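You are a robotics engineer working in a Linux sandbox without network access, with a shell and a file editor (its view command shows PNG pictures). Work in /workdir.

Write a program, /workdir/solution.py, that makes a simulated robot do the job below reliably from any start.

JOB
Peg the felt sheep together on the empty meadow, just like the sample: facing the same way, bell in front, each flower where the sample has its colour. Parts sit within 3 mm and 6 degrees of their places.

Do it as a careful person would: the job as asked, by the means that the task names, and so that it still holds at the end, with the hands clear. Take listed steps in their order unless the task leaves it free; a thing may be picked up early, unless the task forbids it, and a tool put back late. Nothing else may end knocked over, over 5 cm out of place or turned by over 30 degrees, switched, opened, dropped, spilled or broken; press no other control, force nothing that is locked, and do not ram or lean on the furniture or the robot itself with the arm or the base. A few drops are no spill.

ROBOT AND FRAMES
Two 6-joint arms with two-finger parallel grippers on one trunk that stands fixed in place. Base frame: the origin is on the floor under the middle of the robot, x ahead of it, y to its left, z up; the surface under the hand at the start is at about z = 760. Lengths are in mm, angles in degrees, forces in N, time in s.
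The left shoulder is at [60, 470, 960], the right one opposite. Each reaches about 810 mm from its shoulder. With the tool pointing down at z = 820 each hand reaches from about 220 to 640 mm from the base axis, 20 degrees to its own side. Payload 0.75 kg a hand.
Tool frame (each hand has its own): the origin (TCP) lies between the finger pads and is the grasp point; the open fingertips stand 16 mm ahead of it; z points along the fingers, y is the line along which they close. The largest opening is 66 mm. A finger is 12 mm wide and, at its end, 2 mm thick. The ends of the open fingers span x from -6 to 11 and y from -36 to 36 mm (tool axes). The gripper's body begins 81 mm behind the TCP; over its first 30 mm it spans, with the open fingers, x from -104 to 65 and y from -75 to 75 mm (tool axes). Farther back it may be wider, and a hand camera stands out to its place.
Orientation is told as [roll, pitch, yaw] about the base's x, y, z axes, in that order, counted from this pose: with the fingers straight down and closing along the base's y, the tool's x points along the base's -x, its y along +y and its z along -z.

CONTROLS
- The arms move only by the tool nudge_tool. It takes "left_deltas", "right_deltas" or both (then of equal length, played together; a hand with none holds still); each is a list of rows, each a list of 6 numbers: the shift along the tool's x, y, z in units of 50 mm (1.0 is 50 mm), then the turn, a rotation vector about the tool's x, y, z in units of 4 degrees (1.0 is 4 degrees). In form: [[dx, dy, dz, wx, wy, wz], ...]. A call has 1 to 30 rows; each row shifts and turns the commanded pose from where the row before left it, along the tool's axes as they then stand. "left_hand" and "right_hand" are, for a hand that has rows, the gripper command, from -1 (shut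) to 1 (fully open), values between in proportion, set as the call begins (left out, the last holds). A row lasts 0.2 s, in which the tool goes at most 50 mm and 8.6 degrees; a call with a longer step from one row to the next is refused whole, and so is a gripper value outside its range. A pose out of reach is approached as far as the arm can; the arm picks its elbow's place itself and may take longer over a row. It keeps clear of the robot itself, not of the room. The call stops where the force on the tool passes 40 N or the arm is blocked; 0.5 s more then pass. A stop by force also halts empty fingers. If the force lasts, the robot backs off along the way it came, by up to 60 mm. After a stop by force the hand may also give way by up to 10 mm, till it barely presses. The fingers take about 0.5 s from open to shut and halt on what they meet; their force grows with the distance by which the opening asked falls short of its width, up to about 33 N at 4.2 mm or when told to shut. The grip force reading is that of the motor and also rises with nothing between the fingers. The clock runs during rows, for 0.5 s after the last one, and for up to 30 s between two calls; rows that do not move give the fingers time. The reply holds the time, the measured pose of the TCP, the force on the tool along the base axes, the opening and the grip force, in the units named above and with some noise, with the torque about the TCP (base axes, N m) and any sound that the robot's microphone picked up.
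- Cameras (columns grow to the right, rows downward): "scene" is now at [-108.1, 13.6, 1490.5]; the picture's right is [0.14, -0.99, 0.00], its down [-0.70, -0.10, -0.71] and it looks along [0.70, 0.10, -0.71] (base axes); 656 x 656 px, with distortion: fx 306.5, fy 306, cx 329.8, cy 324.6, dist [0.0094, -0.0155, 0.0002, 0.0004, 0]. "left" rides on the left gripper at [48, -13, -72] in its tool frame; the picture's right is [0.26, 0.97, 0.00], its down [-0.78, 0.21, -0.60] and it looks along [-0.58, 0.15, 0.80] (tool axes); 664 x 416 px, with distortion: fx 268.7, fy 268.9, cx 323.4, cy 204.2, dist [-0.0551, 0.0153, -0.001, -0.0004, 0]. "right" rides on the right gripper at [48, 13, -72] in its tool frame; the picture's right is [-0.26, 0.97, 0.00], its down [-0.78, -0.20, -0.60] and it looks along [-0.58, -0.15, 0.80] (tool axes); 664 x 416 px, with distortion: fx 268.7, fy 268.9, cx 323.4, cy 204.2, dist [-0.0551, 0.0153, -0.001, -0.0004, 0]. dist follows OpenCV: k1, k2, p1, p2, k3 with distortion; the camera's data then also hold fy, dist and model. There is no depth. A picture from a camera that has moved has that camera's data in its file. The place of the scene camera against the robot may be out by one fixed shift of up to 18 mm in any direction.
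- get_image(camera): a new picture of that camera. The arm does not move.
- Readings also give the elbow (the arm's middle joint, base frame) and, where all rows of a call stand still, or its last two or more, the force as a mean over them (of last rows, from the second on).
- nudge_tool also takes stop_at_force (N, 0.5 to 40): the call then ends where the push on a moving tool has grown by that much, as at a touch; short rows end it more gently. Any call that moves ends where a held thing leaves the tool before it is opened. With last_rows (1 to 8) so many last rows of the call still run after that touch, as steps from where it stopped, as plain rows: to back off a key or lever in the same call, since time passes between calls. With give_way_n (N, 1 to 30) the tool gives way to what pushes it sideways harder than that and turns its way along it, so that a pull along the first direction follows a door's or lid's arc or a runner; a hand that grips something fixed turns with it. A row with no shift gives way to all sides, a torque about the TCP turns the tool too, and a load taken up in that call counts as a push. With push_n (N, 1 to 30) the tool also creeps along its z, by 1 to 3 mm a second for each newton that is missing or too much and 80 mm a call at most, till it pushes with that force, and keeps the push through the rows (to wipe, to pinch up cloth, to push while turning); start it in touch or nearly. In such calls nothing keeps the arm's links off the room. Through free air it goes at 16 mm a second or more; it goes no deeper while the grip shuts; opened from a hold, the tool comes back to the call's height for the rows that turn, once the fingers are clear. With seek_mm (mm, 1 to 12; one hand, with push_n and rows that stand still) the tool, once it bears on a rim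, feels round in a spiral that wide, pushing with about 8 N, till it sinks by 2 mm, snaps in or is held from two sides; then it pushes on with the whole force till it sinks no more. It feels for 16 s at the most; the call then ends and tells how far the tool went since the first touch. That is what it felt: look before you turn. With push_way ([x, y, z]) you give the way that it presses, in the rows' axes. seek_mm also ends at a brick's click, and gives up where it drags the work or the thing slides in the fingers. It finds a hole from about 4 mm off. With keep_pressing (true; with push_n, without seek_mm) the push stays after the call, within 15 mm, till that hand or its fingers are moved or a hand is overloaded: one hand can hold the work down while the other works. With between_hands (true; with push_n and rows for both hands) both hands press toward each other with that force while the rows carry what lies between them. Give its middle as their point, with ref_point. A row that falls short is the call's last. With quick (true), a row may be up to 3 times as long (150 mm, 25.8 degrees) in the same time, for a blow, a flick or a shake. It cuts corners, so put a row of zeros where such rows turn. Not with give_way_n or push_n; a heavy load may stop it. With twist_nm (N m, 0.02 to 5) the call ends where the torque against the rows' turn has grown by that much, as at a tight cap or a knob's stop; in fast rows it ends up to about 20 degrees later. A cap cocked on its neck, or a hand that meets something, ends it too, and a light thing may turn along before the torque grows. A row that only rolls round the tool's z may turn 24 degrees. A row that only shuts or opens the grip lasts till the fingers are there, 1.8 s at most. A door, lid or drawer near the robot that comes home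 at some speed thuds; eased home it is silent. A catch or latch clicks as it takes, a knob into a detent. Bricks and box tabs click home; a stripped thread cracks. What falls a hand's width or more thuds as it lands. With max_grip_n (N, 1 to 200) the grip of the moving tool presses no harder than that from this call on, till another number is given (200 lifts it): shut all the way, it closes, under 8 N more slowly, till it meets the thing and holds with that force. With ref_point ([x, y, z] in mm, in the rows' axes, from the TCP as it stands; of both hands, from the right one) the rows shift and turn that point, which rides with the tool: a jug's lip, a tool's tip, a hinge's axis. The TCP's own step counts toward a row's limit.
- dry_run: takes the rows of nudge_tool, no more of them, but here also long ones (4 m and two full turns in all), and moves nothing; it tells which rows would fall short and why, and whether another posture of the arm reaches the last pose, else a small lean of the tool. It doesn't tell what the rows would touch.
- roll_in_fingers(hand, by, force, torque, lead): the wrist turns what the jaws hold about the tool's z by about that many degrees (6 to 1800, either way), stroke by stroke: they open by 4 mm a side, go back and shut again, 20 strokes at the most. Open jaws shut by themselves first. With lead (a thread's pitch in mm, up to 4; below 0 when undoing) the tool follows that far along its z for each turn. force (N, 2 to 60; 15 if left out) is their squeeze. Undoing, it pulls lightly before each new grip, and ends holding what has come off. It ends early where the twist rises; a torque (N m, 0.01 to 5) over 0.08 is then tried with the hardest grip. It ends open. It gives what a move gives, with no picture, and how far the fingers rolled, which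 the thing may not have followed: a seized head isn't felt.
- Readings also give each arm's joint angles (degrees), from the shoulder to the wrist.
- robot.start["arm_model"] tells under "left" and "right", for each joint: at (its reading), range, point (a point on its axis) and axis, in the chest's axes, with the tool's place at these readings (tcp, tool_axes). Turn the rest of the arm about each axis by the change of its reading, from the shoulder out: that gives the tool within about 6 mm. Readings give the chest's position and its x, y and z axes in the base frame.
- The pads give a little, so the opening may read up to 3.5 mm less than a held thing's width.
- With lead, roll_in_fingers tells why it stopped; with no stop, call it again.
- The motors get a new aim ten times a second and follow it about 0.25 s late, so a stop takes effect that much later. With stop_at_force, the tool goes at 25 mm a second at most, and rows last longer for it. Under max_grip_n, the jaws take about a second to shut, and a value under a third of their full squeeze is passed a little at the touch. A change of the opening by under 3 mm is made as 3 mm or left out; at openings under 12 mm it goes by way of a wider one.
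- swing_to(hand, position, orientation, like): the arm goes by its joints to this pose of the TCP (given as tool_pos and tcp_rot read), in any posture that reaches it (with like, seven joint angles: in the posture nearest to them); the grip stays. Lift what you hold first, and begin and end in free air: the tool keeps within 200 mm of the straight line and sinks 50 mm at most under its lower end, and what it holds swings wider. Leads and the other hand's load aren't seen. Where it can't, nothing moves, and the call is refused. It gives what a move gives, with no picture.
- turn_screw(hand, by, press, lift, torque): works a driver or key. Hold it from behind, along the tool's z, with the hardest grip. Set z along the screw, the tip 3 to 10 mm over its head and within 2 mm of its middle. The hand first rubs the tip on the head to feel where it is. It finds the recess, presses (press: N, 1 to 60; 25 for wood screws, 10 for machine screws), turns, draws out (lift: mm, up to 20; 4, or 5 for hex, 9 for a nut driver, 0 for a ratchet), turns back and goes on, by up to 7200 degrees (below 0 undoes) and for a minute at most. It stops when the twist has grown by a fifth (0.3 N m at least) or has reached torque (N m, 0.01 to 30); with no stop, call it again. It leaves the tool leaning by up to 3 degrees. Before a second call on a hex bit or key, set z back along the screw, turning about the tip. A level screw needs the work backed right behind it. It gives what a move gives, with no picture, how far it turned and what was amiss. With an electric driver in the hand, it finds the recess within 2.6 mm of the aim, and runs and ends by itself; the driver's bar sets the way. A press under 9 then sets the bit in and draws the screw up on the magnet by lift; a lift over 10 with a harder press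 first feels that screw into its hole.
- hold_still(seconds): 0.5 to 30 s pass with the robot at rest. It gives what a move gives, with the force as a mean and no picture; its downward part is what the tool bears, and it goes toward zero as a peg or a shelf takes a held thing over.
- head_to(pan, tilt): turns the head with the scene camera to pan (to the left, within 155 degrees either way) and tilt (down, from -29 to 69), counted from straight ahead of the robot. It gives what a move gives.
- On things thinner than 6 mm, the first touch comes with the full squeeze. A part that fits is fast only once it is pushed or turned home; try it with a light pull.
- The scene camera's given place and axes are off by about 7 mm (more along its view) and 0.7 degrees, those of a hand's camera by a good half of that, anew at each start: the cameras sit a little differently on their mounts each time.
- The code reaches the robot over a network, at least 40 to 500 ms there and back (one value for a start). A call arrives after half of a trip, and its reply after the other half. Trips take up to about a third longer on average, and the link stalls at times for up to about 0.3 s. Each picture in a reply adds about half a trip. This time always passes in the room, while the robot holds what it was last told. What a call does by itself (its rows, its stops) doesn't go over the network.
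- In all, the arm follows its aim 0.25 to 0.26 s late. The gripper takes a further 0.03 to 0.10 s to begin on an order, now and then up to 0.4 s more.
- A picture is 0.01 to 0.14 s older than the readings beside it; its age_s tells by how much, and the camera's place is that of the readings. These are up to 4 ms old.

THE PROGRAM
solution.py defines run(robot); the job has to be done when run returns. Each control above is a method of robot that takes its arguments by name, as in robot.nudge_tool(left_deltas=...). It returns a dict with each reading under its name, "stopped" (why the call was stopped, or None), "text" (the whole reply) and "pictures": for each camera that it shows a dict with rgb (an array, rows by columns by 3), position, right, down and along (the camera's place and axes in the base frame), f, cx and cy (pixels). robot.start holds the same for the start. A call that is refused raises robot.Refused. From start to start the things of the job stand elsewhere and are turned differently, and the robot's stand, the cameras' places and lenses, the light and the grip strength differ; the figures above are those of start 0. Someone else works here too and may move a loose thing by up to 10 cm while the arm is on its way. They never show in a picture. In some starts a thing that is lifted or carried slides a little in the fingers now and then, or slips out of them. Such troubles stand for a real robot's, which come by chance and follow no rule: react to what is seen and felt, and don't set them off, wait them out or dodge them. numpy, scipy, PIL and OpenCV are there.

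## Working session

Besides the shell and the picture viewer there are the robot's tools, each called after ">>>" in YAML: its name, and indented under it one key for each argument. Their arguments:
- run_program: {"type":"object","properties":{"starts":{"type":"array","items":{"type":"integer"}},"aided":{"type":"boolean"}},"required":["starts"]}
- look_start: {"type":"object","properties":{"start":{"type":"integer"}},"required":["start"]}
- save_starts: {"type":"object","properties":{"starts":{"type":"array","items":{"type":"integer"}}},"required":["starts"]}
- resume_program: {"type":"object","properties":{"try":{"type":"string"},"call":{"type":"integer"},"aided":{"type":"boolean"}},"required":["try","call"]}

Start 0 reads:
t: 0.0
left_tool_pos: [273.9, 95.2, 1071.0]
left_tcp_rot: [1.1, 0.7, -0.1]
left_force: [-0.8, -0.3, 1.1]
left_torque: [0.01, -0.04, -0.02]
left_gripper_width: 65.9
left_grip_force: 0.2
left_joint angles: [60.3, 15.7, 0.0, 67.0, 0.1, 98.6, 60.1]
left_elbow: [129.0, 350.0, 1233.0]
right_tool_pos: [382.2, -166.7, 973.3]
right_tcp_rot: [-0.7, 0.9, 0.3]
right_force: [0.9, 0.0, 0.2]
right_torque: [-0.02, 0.01, 0.01]
right_gripper_width: 65.9
right_grip_force: 0.1
right_joint angles: [43.2, 18.4, 0.0, 81.7, 0.1, 81.1, 42.8]
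right_elbow: [170.1, -365.9, 1226.0]
chest position: [-0.0, 0.0, 959.8]
chest axes: [[1.0, 0.0002, 0.0], [-0.0002, 1.0, 0.0], [0.0, 0.0, 1.0]]
head pan, tilt: [7.8, 45.0]
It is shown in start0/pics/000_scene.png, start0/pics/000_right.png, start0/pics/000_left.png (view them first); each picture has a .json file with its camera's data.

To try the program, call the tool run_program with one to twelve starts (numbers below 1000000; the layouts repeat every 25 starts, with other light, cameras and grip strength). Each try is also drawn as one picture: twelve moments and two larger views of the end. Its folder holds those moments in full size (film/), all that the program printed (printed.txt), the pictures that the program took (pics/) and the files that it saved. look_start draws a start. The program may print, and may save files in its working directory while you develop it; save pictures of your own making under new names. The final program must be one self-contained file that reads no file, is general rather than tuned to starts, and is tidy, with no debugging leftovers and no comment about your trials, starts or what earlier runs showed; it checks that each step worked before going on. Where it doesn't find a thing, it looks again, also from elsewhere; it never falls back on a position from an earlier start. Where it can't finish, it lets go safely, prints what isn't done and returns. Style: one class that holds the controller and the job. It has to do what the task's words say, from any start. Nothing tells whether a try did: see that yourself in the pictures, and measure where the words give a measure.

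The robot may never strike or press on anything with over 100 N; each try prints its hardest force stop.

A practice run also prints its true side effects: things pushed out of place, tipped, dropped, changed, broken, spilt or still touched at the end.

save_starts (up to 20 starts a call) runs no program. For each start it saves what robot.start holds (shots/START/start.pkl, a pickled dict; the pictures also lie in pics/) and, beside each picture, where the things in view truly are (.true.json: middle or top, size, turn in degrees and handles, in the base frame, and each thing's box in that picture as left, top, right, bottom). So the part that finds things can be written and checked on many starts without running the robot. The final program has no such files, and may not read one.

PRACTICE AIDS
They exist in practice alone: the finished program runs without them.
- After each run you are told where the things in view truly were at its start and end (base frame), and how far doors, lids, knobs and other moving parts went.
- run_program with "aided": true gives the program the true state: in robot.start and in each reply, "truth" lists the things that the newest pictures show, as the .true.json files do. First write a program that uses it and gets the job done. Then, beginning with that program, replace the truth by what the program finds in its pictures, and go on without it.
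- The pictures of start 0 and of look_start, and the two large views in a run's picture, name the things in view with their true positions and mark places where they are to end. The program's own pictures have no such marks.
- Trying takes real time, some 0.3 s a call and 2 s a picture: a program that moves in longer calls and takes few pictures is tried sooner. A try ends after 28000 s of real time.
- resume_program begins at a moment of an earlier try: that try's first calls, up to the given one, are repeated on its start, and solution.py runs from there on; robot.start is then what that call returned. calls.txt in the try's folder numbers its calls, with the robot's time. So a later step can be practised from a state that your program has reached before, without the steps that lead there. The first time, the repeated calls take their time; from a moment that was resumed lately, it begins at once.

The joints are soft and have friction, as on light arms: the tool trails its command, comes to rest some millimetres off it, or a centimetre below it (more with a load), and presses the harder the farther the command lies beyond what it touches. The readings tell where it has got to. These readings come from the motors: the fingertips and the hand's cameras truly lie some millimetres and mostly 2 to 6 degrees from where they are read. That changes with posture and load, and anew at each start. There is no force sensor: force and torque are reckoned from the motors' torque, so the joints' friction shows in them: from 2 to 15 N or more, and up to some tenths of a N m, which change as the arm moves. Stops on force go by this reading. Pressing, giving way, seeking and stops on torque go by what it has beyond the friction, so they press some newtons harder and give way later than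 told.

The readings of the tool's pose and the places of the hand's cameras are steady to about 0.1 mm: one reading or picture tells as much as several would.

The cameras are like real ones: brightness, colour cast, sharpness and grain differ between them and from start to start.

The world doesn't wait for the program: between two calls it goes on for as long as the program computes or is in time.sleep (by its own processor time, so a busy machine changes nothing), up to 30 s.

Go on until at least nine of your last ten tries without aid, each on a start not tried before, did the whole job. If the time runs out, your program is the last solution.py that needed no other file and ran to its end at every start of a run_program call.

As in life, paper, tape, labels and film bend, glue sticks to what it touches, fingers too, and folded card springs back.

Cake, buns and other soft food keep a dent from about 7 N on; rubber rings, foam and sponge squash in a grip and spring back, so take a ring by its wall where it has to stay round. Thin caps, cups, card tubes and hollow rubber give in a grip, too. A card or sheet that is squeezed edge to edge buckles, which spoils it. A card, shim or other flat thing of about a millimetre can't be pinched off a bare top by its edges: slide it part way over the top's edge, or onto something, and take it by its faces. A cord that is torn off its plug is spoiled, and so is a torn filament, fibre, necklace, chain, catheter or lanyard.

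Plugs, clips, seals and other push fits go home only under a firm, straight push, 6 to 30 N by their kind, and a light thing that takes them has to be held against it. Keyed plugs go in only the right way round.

```bash
cd /workdir; ls -laR . | head -50; cat start0/pics/*.json; nproc; free -g; python3 -V; pip list 2>/dev/null
```

```text
.:
total 16
drwxr-xr-x  4 agent agent 4096 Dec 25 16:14 .
drwxr-xr-x 22 root  root  4096 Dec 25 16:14 ..
drwxr-xr-x  2 agent agent 4096 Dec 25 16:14 pics
drwxr-xr-x  3 agent agent 4096 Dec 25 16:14 start0

./pics:
total 8
drwxr-xr-x 2 agent agent 4096 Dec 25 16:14 .
drwxr-xr-x 4 agent agent 4096 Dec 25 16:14 ..

./start0:
total 12
drwxr-xr-x 3 agent agent 4096 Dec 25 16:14 .
drwxr-xr-x 4 agent agent 4096 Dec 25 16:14 ..
drwxr-xr-x 2 agent agent 4096 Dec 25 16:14 pics

./start0/pics:
total 1432
drwxr-xr-x 2 agent agent   4096 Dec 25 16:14 .
drwxr-xr-x 3 agent agent   4096 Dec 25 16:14 ..
-rw-r--r-- 1 agent agent    271 Jan  1  1970 000_left.json
-rw-r--r-- 1 agent agent 415319 Jan  1  1970 000_left.png
-rw-r--r-- 1 agent agent    277 Jan  1  1970 000_right.json
-rw-r--r-- 1 agent agent 451475 Jan  1  1970 000_right.png
-rw-r--r-- 1 agent agent    273 Jan  1  1970 000_scene.json
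-rw-r--r-- 1 agent agent 570107 Jan  1  1970 000_scene.png
{"position": [225.8, 80.1, 1143.8], "right": [-0.2538, 0.967, 0.0202], "down": [0.7824, 0.193, 0.592], "along": [0.5686, 0.1661, -0.8057], "f": 268.7, "cx": 323.4, "cy": 204.2, "fy": 268.9, "dist": [-0.0551, 0.0153, -0.001, -0.0004, 0], "model": "radial", "age_s": 0.051}{"position": [334.8, -153.6, 1046.7], "right": [0.2504, 0.968, -0.0172], "down": [0.7857, -0.1928, 0.5878], "along": [0.5656, -0.1606, -0.8088], "f": 268.7, "cx": 323.4, "cy": 204.2, "fy": 268.9, "dist": [-0.0551, 0.0153, -0.001, -0.0004, 0], "model": "radial", "age_s": 0.049}{"position": [-108.1, 13.6, 1490.5], "right": [0.1365, -0.9906, 0.0], "down": [-0.7007, -0.0966, -0.7068], "along": [0.7002, 0.0965, -0.7074], "f": 306.5, "cx": 329.8, "cy": 324.6, "fy": 306.0, "dist": [0.0094, -0.0155, 0.0002, 0.0004, 0], "model": "radial", "age_s": 0.05}2
               total        used        free      shared  buff/cache   available
Mem:               3           0           3           0           0           3
Swap:              0           0           0
Python 3.13.15
```

View /workdir/start0/pics/000_scene.png

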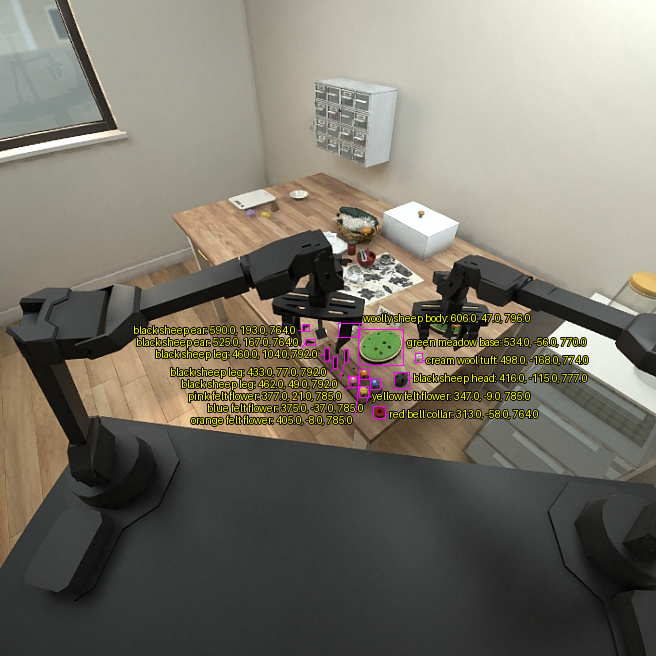

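View /workdir/start0/pics/000_right.png

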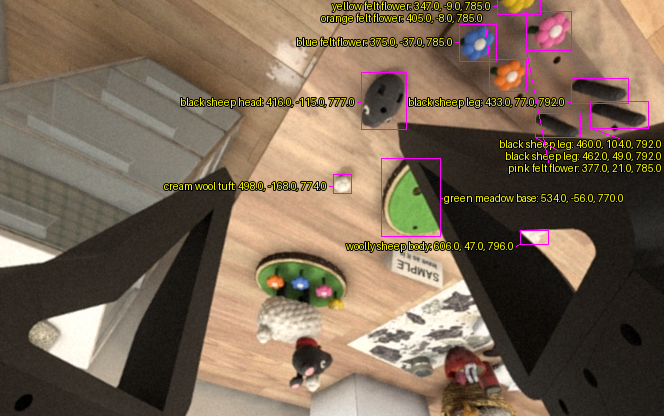

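View /workdir/start0/pics/000_left.png

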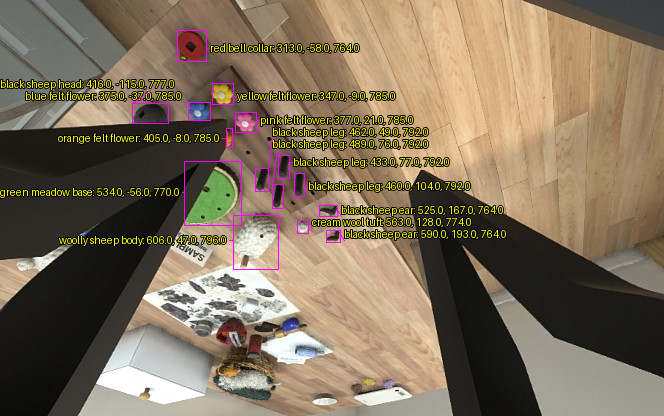

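>>> save_starts:
  starts: [0,1,2,3,4,5,6,7,8,9,10,11,12,13,14,15,16,17,18,19]

```text
shots/0: start.pkl, pics/000_scene.true.json, pics/000_right.true.json, pics/000_left.true.json
shots/1: start.pkl, pics/000_scene.true.json, pics/000_right.true.json, pics/000_left.true.json
shots/2: start.pkl, pics/000_scene.true.json, pics/000_right.true.json, pics/000_left.true.json
shots/3: start.pkl, pics/000_scene.true.json, pics/000_right.true.json, pics/000_left.true.json
shots/4: start.pkl, pics/000_scene.true.json, pics/000_right.true.json, pics/000_left.true.json
shots/5: start.pkl, pics/000_scene.true.json, pics/000_right.true.json, pics/000_left.true.json
shots/6: start.pkl, pics/000_scene.true.json, pics/000_right.true.json, pics/000_left.true.json
shots/7: start.pkl, pics/000_scene.true.json, pics/000_right.true.json, pics/000_left.true.json
shots/8: start.pkl, pics/000_scene.true.json, pics/000_right.true.json, pics/000_left.true.json
shots/9: start.pkl, pics/000_scene.true.json, pics/000_right.true.json, pics/000_left.true.json
shots/10: start.pkl, pics/000_scene.true.json, pics/000_right.true.json, pics/000_left.true.json
shots/11: start.pkl, pics/000_scene.true.json, pics/000_right.true.json, pics/000_left.true.json
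shots/12: start.pkl, pics/000_scene.true.json, pics/000_right.true.json, pics/000_left.true.json
shots/13: start.pkl, pics/000_scene.true.json, pics/000_right.true.json, pics/000_left.true.json
shots/14: start.pkl, pics/000_scene.true.json, pics/000_right.true.json, pics/000_left.true.json
shots/15: start.pkl, pics/000_scene.true.json, pics/000_right.true.json, pics/000_left.true.json
shots/16: start.pkl, pics/000_scene.true.json, pics/000_right.true.json, pics/000_left.true.json
shots/17: start.pkl, pics/000_scene.true.json, pics/000_right.true.json, pics/000_left.true.json
shots/18: start.pkl, pics/000_scene.true.json, pics/000_right.true.json, pics/000_left.true.json
shots/19: start.pkl, pics/000_scene.true.json, pics/000_right.true.json, pics/000_left.true.json
```

>>> look_start:
  start: 1

```text
t: 0.0
left_tool_pos: [325.4, 138.0, 1043.8]
left_tcp_rot: [1.0, 0.8, -0.3]
left_force: [0.8, 0.0, 0.1]
left_torque: [-0.01, 0.02, 0.02]
left_gripper_width: 66.1
left_grip_force: 0.1
left_joint angles: [51.4, 13.9, 0.0, 74.8, 0.0, 92.6, 51.0]
left_elbow: [140.9, 369.2, 1237.2]
right_tool_pos: [322.1, -144.2, 1056.4]
right_tcp_rot: [-0.7, 0.8, 0.3]
right_force: [0.1, -0.1, -0.9]
right_torque: [0.01, 0.02, -0.03]
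right_gripper_width: 66.1
right_grip_force: 0.2
right_joint angles: [51.1, 12.4, 0.0, 74.6, 0.2, 94.1, 50.8]
right_elbow: [137.0, -374.9, 1240.0]
chest position: [-0.0, 0.1, 959.9]
chest axes: [[1.0, 0.0, 0.0], [0.0, 1.0, 0.0], [0.0, 0.0, 1.0]]
head pan, tilt: [-1.3, 51.1]
pictures: runs/002_start1/pics/000_scene.png, runs/002_start1/pics/000_right.png, runs/002_start1/pics/000_left.png
```

View /workdir/runs/002_start1/pics/000_scene.png

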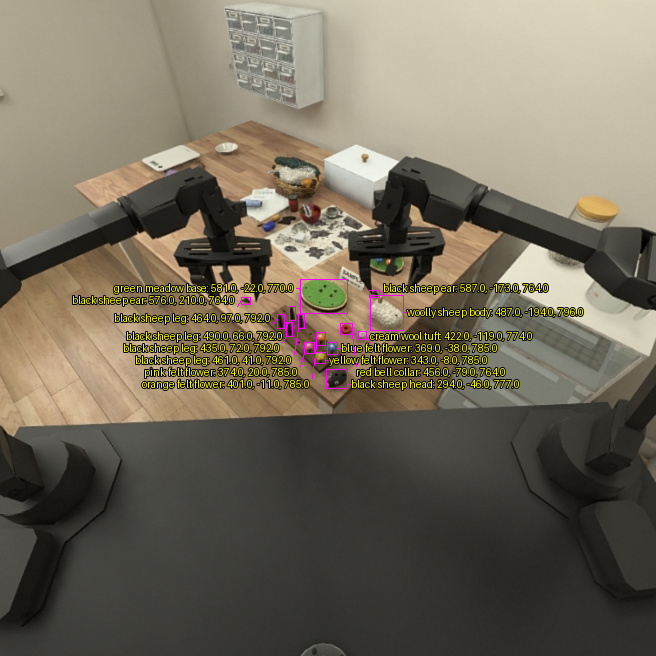

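View /workdir/runs/002_start1/pics/000_right.png

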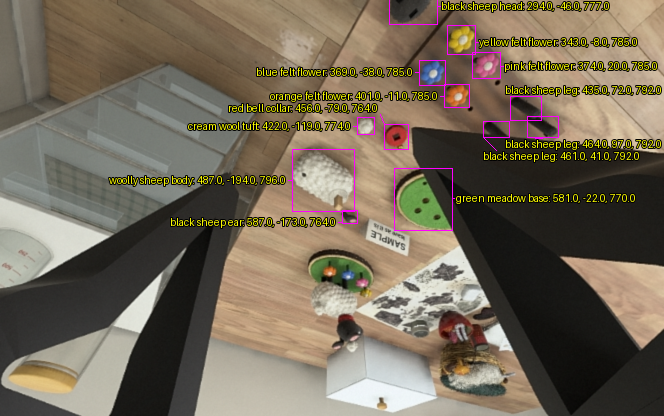

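View /workdir/runs/002_start1/pics/000_left.png

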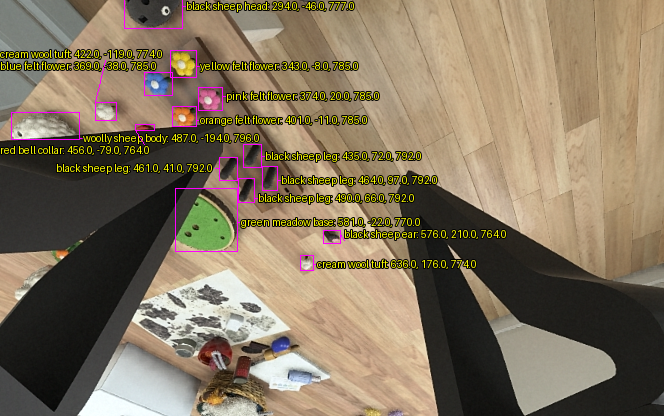

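```bash
cd /workdir; cat > tl.py <<'E'
import json,sys
for s in range(20):
    d=json.load(open(f'shots/{s}/pics/000_scene.true.json'))
    print('start',s)
    for t in d['things']:
        print('   ',t['name'],t['centre'],t['size'],t['yaw'],t['tilt'],{k:v for k,v in t.items() if k not in('name','centre','size','yaw','tilt','box','foot_top_z')} or '')
E
python3 tl.py | head -120; python3 tl.py | grep -E "meadow"
```

```text
start 0
    green meadow base [534.0, -56.0, 770.0] [150.0, 114.0, 20.0] 136.0 0 
    black sheep leg [460.0, 104.0, 792.0] [11.0, 11.0, 56.0] -135.0 0 
    black sheep leg [489.0, 76.0, 792.0] [11.0, 11.0, 56.0] -135.0 0 
    black sheep leg [433.0, 77.0, 792.0] [11.0, 11.0, 56.0] -135.0 0 
    black sheep leg [462.0, 49.0, 792.0] [11.0, 11.0, 56.0] -135.0 0 
    yellow felt flower [347.0, -9.0, 785.0] [23.0, 23.0, 43.0] -135.0 0 
    pink felt flower [377.0, 21.0, 785.0] [23.0, 23.0, 43.0] -135.0 0 
    blue felt flower [375.0, -37.0, 785.0] [23.0, 23.0, 43.0] -135.0 0 
    orange felt flower [405.0, -8.0, 785.0] [23.0, 23.0, 43.0] -135.0 0 
    woolly sheep body [606.0, 47.0, 796.0] [90.0, 56.0, 72.0] 158.0 0 
    red bell collar [313.0, -58.0, 764.0] [38.0, 30.0, 9.0] 144.0 0 
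    black sheep head [416.0, -115.0, 777.0] [57.0, 36.0, 34.0] 145.0 0 
    black sheep ear [525.0, 167.0, 764.0] [16.0, 30.0, 20.0] -151.0 31 
    black sheep ear [590.0, 193.0, 764.0] [16.0, 30.0, 20.0] -115.0 31 
    cream wool tuft [563.0, 128.0, 774.0] [20.0, 20.0, 29.0] 61.0 0 
    cream wool tuft [498.0, -168.0, 774.0] [20.0, 20.0, 29.0] -28.0 0 
start 1
    green meadow base [581.0, -22.0, 770.0] [150.0, 114.0, 20.0] -126.0 0 
    black sheep leg [464.0, 97.0, 792.0] [11.0, 11.0, 56.0] -139.0 0 
    black sheep leg [490.0, 66.0, 792.0] [11.0, 11.0, 56.0] -139.0 0 
    black sheep leg [435.0, 72.0, 792.0] [11.0, 11.0, 56.0] -139.0 0 
    black sheep leg [461.0, 41.0, 792.0] [11.0, 11.0, 56.0] -139.0 0 
    yellow felt flower [343.0, -8.0, 785.0] [23.0, 23.0, 43.0] -139.0 0 
    pink felt flower [374.0, 20.0, 785.0] [23.0, 23.0, 43.0] -139.0 0 
    blue felt flower [369.0, -38.0, 785.0] [23.0, 23.0, 43.0] -139.0 0 
    orange felt flower [401.0, -11.0, 785.0] [23.0, 23.0, 43.0] -139.0 0 
    woolly sheep body [487.0, -194.0, 796.0] [90.0, 56.0, 72.0] -141.0 0 
    red bell collar [456.0, -79.0, 764.0] [38.0, 30.0, 9.0] -167.0 0 
    black sheep head [294.0, -46.0, 777.0] [57.0, 36.0, 34.0] -55.0 0 
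    black sheep ear [576.0, 210.0, 764.0] [16.0, 30.0, 20.0] -28.0 31 
    black sheep ear [587.0, -173.0, 764.0] [16.0, 30.0, 20.0] -53.0 31 
    cream wool tuft [636.0, 176.0, 774.0] [20.0, 20.0, 29.0] -77.0 0 
    cream wool tuft [422.0, -119.0, 774.0] [20.0, 20.0, 29.0] 74.0 0 
start 2
    green meadow base [577.0, -51.0, 770.0] [150.0, 114.0, 20.0] -140.0 0 
    black sheep leg [460.0, 104.0, 792.0] [11.0, 11.0, 56.0] -135.0 0 
    black sheep leg [489.0, 76.0, 792.0] [11.0, 11.0, 56.0] -135.0 0 
    black sheep leg [433.0, 77.0, 792.0] [11.0, 11.0, 56.0] -135.0 0 
    black sheep leg [462.0, 49.0, 792.0] [11.0, 11.0, 56.0] -135.0 0 
    yellow felt flower [347.0, -9.0, 785.0] [23.0, 23.0, 43.0] -135.0 0 
    pink felt flower [377.0, 21.0, 785.0] [23.0, 23.0, 43.0] -135.0 0 
    blue felt flower [375.0, -37.0, 785.0] [23.0, 23.0, 43.0] -135.0 0 
    orange felt flower [405.0, -8.0, 785.0] [23.0, 23.0, 43.0] -135.0 0 
    woolly sheep body [542.0, -238.0, 796.0] [90.0, 56.0, 72.0] -6.0 0 
    red bell collar [468.0, -143.0, 764.0] [38.0, 30.0, 9.0] -104.0 0 
    black sheep head [416.0, -102.0, 777.0] [57.0, 36.0, 34.0] -131.0 0 
    black sheep ear [355.0, -94.0, 764.0] [16.0, 30.0, 20.0] 136.0 31 
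    black sheep ear [298.0, -39.0, 764.0] [16.0, 30.0, 20.0] 4.0 31 
    cream wool tuft [402.0, 112.0, 774.0] [20.0, 20.0, 29.0] -159.0 0 
    cream wool tuft [557.0, 69.0, 774.0] [20.0, 20.0, 29.0] 34.0 0 
start 3
    green meadow base [575.0, -43.0, 770.0] [150.0, 114.0, 20.0] -147.0 0 
    black sheep leg [482.0, 142.0, 792.0] [11.0, 11.0, 56.0] -132.0 0 
    black sheep leg [511.0, 115.0, 792.0] [11.0, 11.0, 56.0] -132.0 0 
    black sheep leg [456.0, 114.0, 792.0] [11.0, 11.0, 56.0] -132.0 0 
    black sheep leg [486.0, 87.0, 792.0] [11.0, 11.0, 56.0] -132.0 0 
    yellow felt flower [375.0, 23.0, 785.0] [23.0, 23.0, 43.0] -132.0 0 
    pink felt flower [403.0, 54.0, 785.0] [23.0, 23.0, 43.0] -132.0 0 
    blue felt flower [405.0, -4.0, 785.0] [23.0, 23.0, 43.0] -132.0 0 
    orange felt flower [433.0, 27.0, 785.0] [23.0, 23.0, 43.0] -132.0 0 
    woolly sheep body [484.0, -189.0, 796.0] [90.0, 56.0, 72.0] -136.0 0 
    red bell collar [368.0, -56.0, 764.0] [38.0, 30.0, 9.0] -47.0 0 
    black sheep head [412.0, -123.0, 777.0] [57.0, 36.0, 34.0] 72.0 0 
    black sheep ear [470.0, -94.0, 764.0] [16.0, 30.0, 20.0] -139.0 31 
    black sheep ear [488.0, 22.0, 764.0] [16.0, 30.0, 20.0] 123.0 31 
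    cream wool tuft [665.0, 36.0, 774.0] [20.0, 20.0, 29.0] 173.0 0 
    cream wool tuft [547.0, -233.0, 774.0] [20.0, 20.0, 29.0] 92.0 0 
start 4
    green meadow base [553.0, -30.0, 770.0] [150.0, 114.0, 20.0] -131.0 0 
    black sheep leg [460.0, 104.0, 792.0] [11.0, 11.0, 56.0] -135.0 0 
    black sheep leg [489.0, 76.0, 792.0] [11.0, 11.0, 56.0] -135.0 0 
    black sheep leg [433.0, 77.0, 792.0] [11.0, 11.0, 56.0] -135.0 0 
    black sheep leg [462.0, 49.0, 792.0] [11.0, 11.0, 56.0] -135.0 0 
    yellow felt flower [347.0, -9.0, 785.0] [23.0, 23.0, 43.0] -135.0 0 
    pink felt flower [377.0, 21.0, 785.0] [23.0, 23.0, 43.0] -135.0 0 
    blue felt flower [375.0, -37.0, 785.0] [23.0, 23.0, 43.0] -135.0 0 
    orange felt flower [405.0, -8.0, 785.0] [23.0, 23.0, 43.0] -135.0 0 
    woolly sheep body [516.0, -191.0, 796.0] [90.0, 56.0, 72.0] -137.0 0 
    red bell collar [444.0, -137.0, 764.0] [38.0, 30.0, 9.0] 119.0 0 
    black sheep head [355.0, -109.0, 777.0] [57.0, 36.0, 34.0] -159.0 0 
    black sheep ear [519.0, 190.0, 764.0] [16.0, 30.0, 20.0] -86.0 31 
    black sheep ear [601.0, 86.0, 764.0] [16.0, 30.0, 20.0] 17.0 31 
    cream wool tuft [530.0, 82.0, 774.0] [20.0, 20.0, 29.0] -80.0 0 
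    cream wool tuft [593.0, 178.0, 774.0] [20.0, 20.0, 29.0] 88.0 0 
start 5
    green meadow base [412.0, -42.0, 770.0] [150.0, 114.0, 20.0] -92.0 0 
    black sheep leg [267.0, 3.0, 792.0] [11.0, 11.0, 56.0] -92.0 0 
    black sheep leg [307.0, 2.0, 792.0] [11.0, 11.0, 56.0] -92.0 0 
    black sheep leg [266.0, -35.0, 792.0] [11.0, 11.0, 56.0] -92.0 0 
    black sheep leg [305.0, -36.0, 792.0] [11.0, 11.0, 56.0] -92.0 0 
    yellow felt flower [262.0, -157.0, 785.0] [23.0, 23.0, 43.0] -92.0 0 
    pink felt flower [263.0, -115.0, 785.0] [23.0, 23.0, 43.0] -92.0 0 
    blue felt flower [302.0, -158.0, 785.0] [23.0, 23.0, 43.0] -92.0 0 
    orange felt flower [303.0, -116.0, 785.0] [23.0, 23.0, 43.0] -92.0 0 
    woolly sheep body [494.0, -195.0, 796.0] [90.0, 56.0, 72.0] -86.0 0 
    red bell collar [387.0, -197.0, 764.0] [38.0, 30.0, 9.0] 32.0 0 
    black sheep head [284.0, -226.0, 777.0] [57.0, 36.0, 34.0] 142.0 0 
    black sheep ear [444.0, 101.0, 764.0] [16.0, 30.0, 20.0] -64.0 31 
    black sheep ear [322.0, 159.0, 764.0] [16.0, 30.0, 20.0] 24.0 31 
    cream wool tuft [410.0, 144.0, 774.0] [20.0, 20.0, 29.0] 94.0 0 
    cream wool tuft [287.0, 89.0, 774.0] [20.0, 20.0, 29.0] -75.0 0 
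start 6
    green meadow base [586.0, -19.0, 770.0] [150.0, 114.0, 20.0] -142.0 0 
    black sheep leg [460.0, 104.0, 792.0] [11.0, 11.0, 56.0] -135.0 0 
    black sheep leg [489.0, 76.0, 792.0] [11.0, 11.0, 56.0] -135.0 0 
    black sheep leg [433.0, 77.0, 792.0] [11.0, 11.0, 56.0] -135.0 0 
    black sheep leg [462.0, 49.0, 792.0] [11.0, 11.0, 56.0] -135.0 0 
    yellow felt flower [347.0, -9.0, 785.0] [23.0, 23.0, 43.0] -135.0 0 
    pink felt flower [377.0, 21.0, 785.0] [23.0, 23.0, 43.0] -135.0 0 
    blue felt flower [375.0, -37.0, 785.0] [23.0, 23.0, 43.0] -135.0 0 
    orange felt flower [405.0, -8.0, 785.0] [23.0, 23.0, 43.0] -135.0 0 
    woolly sheep body [528.0, -202.0, 796.0] [90.0, 56.0, 72.0] -144.0 0 
    red bell collar [500.0, -106.0, 764.0] [38.0, 30.0, 9.0] 19.0 0 
    black sheep head [359.0, -112.0, 777.0] [57.0, 36.0, 34.0] -81.0 0 
    black sheep ear [429.0, 138.0, 764.0] [16.0, 30.0, 20.0] -77.0 31 
    black sheep ear [631.0, 117.0, 764.0] [16.0, 30.0, 20.0] -127.0 31 
    cream wool tuft [666.0, 56.0, 774.0] [20.0, 20.0, 29.0] -171.0 0 
    cream wool tuft [632.0, 184.0, 774.0] [20.0, 20.0, 29.0] 158.0 0 
start 7
    green meadow base [534.0, -56.0, 770.0] [150.0, 114.0, 20.0] 136.0 0 
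    green meadow base [581.0, -22.0, 770.0] [150.0, 114.0, 20.0] -126.0 0 
    green meadow base [577.0, -51.0, 770.0] [150.0, 114.0, 20.0] -140.0 0 
    green meadow base [575.0, -43.0, 770.0] [150.0, 114.0, 20.0] -147.0 0 
    green meadow base [553.0, -30.0, 770.0] [150.0, 114.0, 20.0] -131.0 0 
    green meadow base [412.0, -42.0, 770.0] [150.0, 114.0, 20.0] -92.0 0 
    green meadow base [586.0, -19.0, 770.0] [150.0, 114.0, 20.0] -142.0 0 
    green meadow base [430.0, -23.0, 770.0] [150.0, 114.0, 20.0] -107.0 0 
    green meadow base [570.0, -52.0, 770.0] [150.0, 114.0, 20.0] -132.0 0 
    green meadow base [588.0, -15.0, 770.0] [150.0, 114.0, 20.0] -140.0 0 
    green meadow base [554.0, -57.0, 770.0] [150.0, 114.0, 20.0] 144.0 0 
    green meadow base [607.0, 26.0, 770.0] [150.0, 114.0, 20.0] -47.0 0 
    green meadow base [552.0, -106.0, 770.0] [150.0, 114.0, 20.0] -135.0 0 
    green meadow base [550.0, -42.0, 770.0] [150.0, 114.0, 20.0] -133.0 0 
    green meadow base [403.0, 84.0, 770.0] [150.0, 114.0, 20.0] -90.0 0 
    green meadow base [521.0, -158.0, 770.0] [150.0, 114.0, 20.0] -131.0 0 
    green meadow base [555.0, -43.0, 770.0] [150.0, 114.0, 20.0] -133.0 0 
    green meadow base [426.0, -25.0, 770.0] [150.0, 114.0, 20.0] -99.0 0 
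    green meadow base [492.0, 45.0, 770.0] [150.0, 114.0, 20.0] -101.0 0 
    green meadow base [537.0, -31.0, 770.0] [150.0, 114.0, 20.0] -139.0 0 Traceback (most recent call last):
  File "/workdir/tl.py", line 6, in <module>
    print('   ',t['name'],t['centre'],t['size'],t['yaw'],t['tilt'],{k:v for k,v in t.items() if k not in('name','centre','size','yaw','tilt','box','foot_top_z')} or '')
    ~~~~~^^^^^^^^^^^^^^^^^^^^^^^^^^^^^^^^^^^^^^^^^^^^^^^^^^^^^^^^^^^^^^^^^^^^^^^^^^^^^^^^^^^^^^^^^^^^^^^^^^^^^^^^^^^^^^^^^^^^^^^^^^^^^^^^^^^^^^^^^^^^^^^^^^^^^^^^^^^^^^^
BrokenPipeError: [Errno 32] Broken pipe
```

>>> save_starts:
  starts: [20,21,22,23,24,25,26,27,28,29]

```text
shots/20: start.pkl, pics/000_scene.true.json, pics/000_right.true.json, pics/000_left.true.json
shots/21: start.pkl, pics/000_scene.true.json, pics/000_right.true.json, pics/000_left.true.json
shots/22: start.pkl, pics/000_scene.true.json, pics/000_right.true.json, pics/000_left.true.json
shots/23: start.pkl, pics/000_scene.true.json, pics/000_right.true.json, pics/000_left.true.json
shots/24: start.pkl, pics/000_scene.true.json, pics/000_right.true.json, pics/000_left.true.json
shots/25: start.pkl, pics/000_scene.true.json, pics/000_right.true.json, pics/000_left.true.json
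shots/26: start.pkl, pics/000_scene.true.json, pics/000_right.true.json, pics/000_left.true.json
shots/27: start.pkl, pics/000_scene.true.json, pics/000_right.true.json, pics/000_left.true.json
shots/28: start.pkl, pics/000_scene.true.json, pics/000_right.true.json, pics/000_left.true.json
shots/29: start.pkl, pics/000_scene.true.json, pics/000_right.true.json, pics/000_left.true.json
```

```bash
cd /workdir; cat > m1.py <<'E'
import pickle,numpy as np,cv2,json
from PIL import Image
ims=[]
for s in range(25):
    d=pickle.load(open(f'shots/{s}/start.pkl','rb'))
    im=d['pictures']['scene']['rgb'][150:480,160:500].copy()
    cv2.putText(im,str(s),(5,25),0,0.8,(255,0,0),2)
    ims.append(im)
rows=[np.hstack(ims[i*5:i*5+5]) for i in range(5)]
Image.fromarray(np.vstack(rows)).save('v_scenes.png')
# layout plots
W=330
ims=[]
for s in range(25):
    im=np.full((W,W,3),255,np.uint8)
    d=json.load(open(f'shots/{s}/pics/000_scene.true.json'))
    def P(x,y): return (int(W/2-y*0.45),int(W-(x-150)*0.45))
    for t in d['things']:
        c=t['centre'];sz=t['size'];a=np.radians(t['yaw'])
        R=np.array([[np.cos(a),-np.sin(a)],[np.sin(a),np.cos(a)]])
        pts=[P(*(np.array(c[:2])+R@np.array([i*sz[0]/2,j*sz[1]/2]))) for i,j in((1,1),(1,-1),(-1,-1),(-1,1))]
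        col={'green':(0,150,0),'black':(0,0,0),'yellow':(200,200,0),'pink':(255,100,200),'blue':(0,0,255),'orange':(255,130,0),'woolly':(150,150,150),'red':(255,0,0),'cream':(0,200,200)}.get(t['name'].split()[0],(128,0,128))
        cv2.polylines(im,[np.array(pts)],True,col,1)
        cv2.line(im,P(*c[:2]),P(*(np.array(c[:2])+R@np.array([sz[0]/2,0]))),col,1)
    cv2.putText(im,str(s),(5,25),0,0.8,(255,0,0),2)
    cv2.rectangle(im,(0,0),(W-1,W-1),(0,0,0))
    for x in range(200,800,100): cv2.putText(im,str(x),(0,P(x,0)[1]),0,0.3,(0,0,0),1)
    ims.append(im)
rows=[np.hstack(ims[i*5:i*5+5]) for i in range(5)]
Image.fromarray(np.vstack(rows)).save('v_layouts.png')
names=set()
for s in range(30):
    d=json.load(open(f'shots/{s}/pics/000_scene.true.json'))
    for t in d['things']: names.add((t['name'],tuple(t['size']),t['centre'][2],t['tilt']))
for n in sorted(names): print(n)
E
python3 m1.py
```

```text
('black sheep ear', (16.0, 30.0, 20.0), 764.0, 31)
('black sheep ear', (16.0, 30.0, 20.0), 773.0, 24)
('black sheep head', (57.0, 36.0, 34.0), 777.0, 0)
('black sheep leg', (11.0, 11.0, 56.0), 792.0, 0)
('blue felt flower', (23.0, 23.0, 43.0), 785.0, 0)
('cream wool tuft', (20.0, 20.0, 29.0), 774.0, 0)
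('green meadow base', (150.0, 114.0, 20.0), 770.0, 0)
('orange felt flower', (23.0, 23.0, 43.0), 785.0, 0)
('pink felt flower', (23.0, 23.0, 43.0), 785.0, 0)
('red bell collar', (38.0, 30.0, 9.0), 764.0, 0)
('woolly sheep body', (90.0, 56.0, 72.0), 796.0, 0)
('yellow felt flower', (23.0, 23.0, 43.0), 781.0, 0)
('yellow felt flower', (23.0, 23.0, 43.0), 785.0, 0)
```

View /workdir/v_scenes.png

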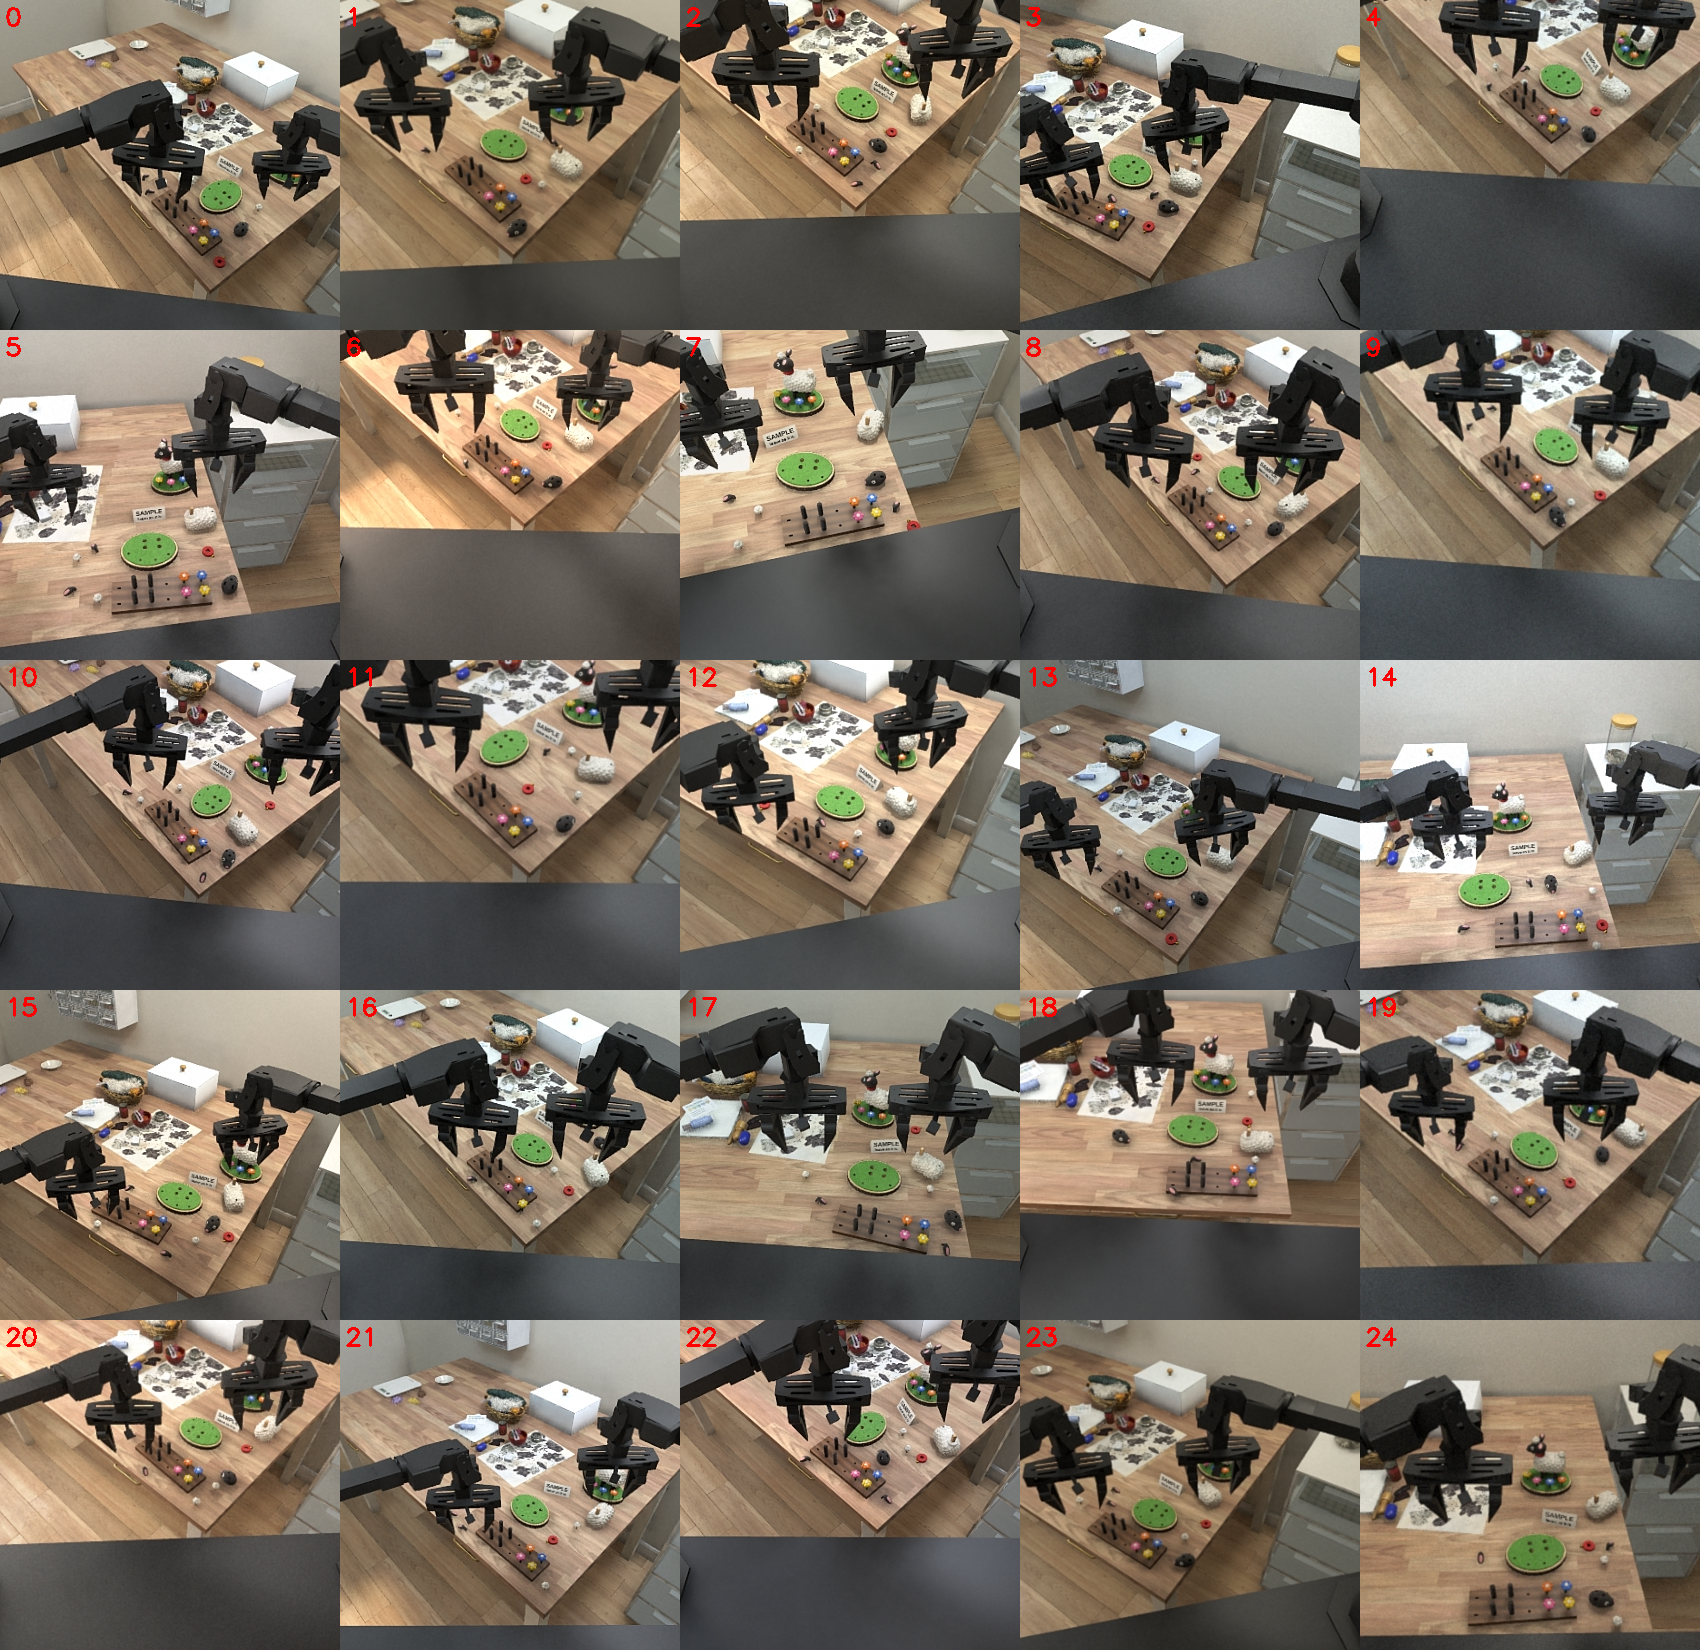

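View /workdir/v_layouts.png

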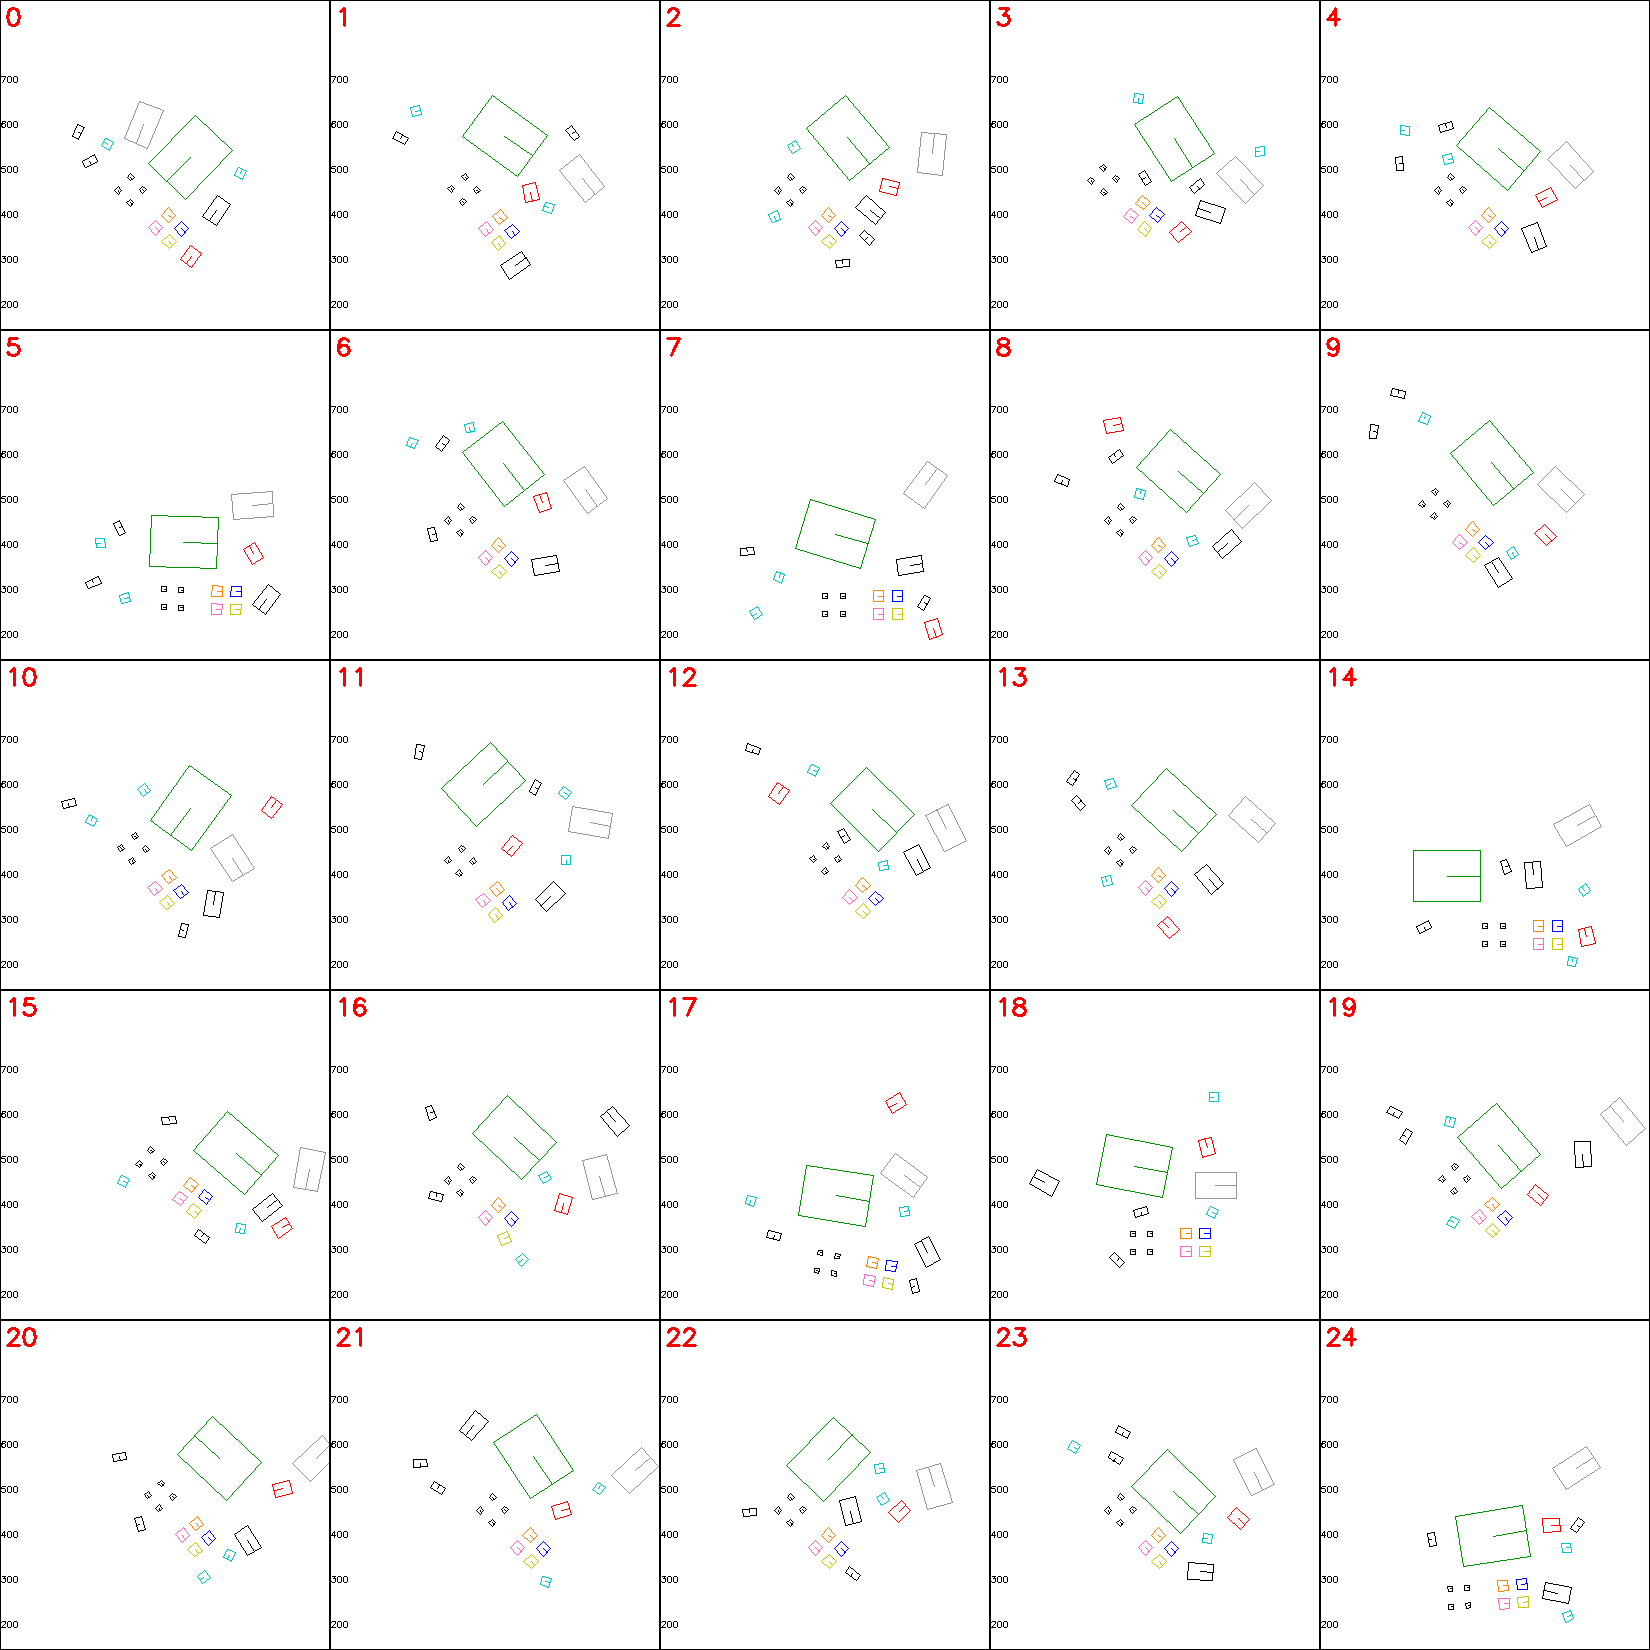

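```bash
cd /workdir; cat > m2.py <<'E'
import pickle,numpy as np,cv2,json
from PIL import Image
ims=[]
for s in [5,7,14,17,18,24]:
    d=pickle.load(open(f'shots/{s}/start.pkl','rb'))
    ims.append(np.hstack([d['pictures'][k]['rgb'][::-1,::-1] for k in('left','right')]))
Image.fromarray(np.vstack(ims[:3])).save('v_a.png')
Image.fromarray(np.vstack(ims[3:])).save('v_b.png')
E
python3 m2.py
```

```text
(no output)
```

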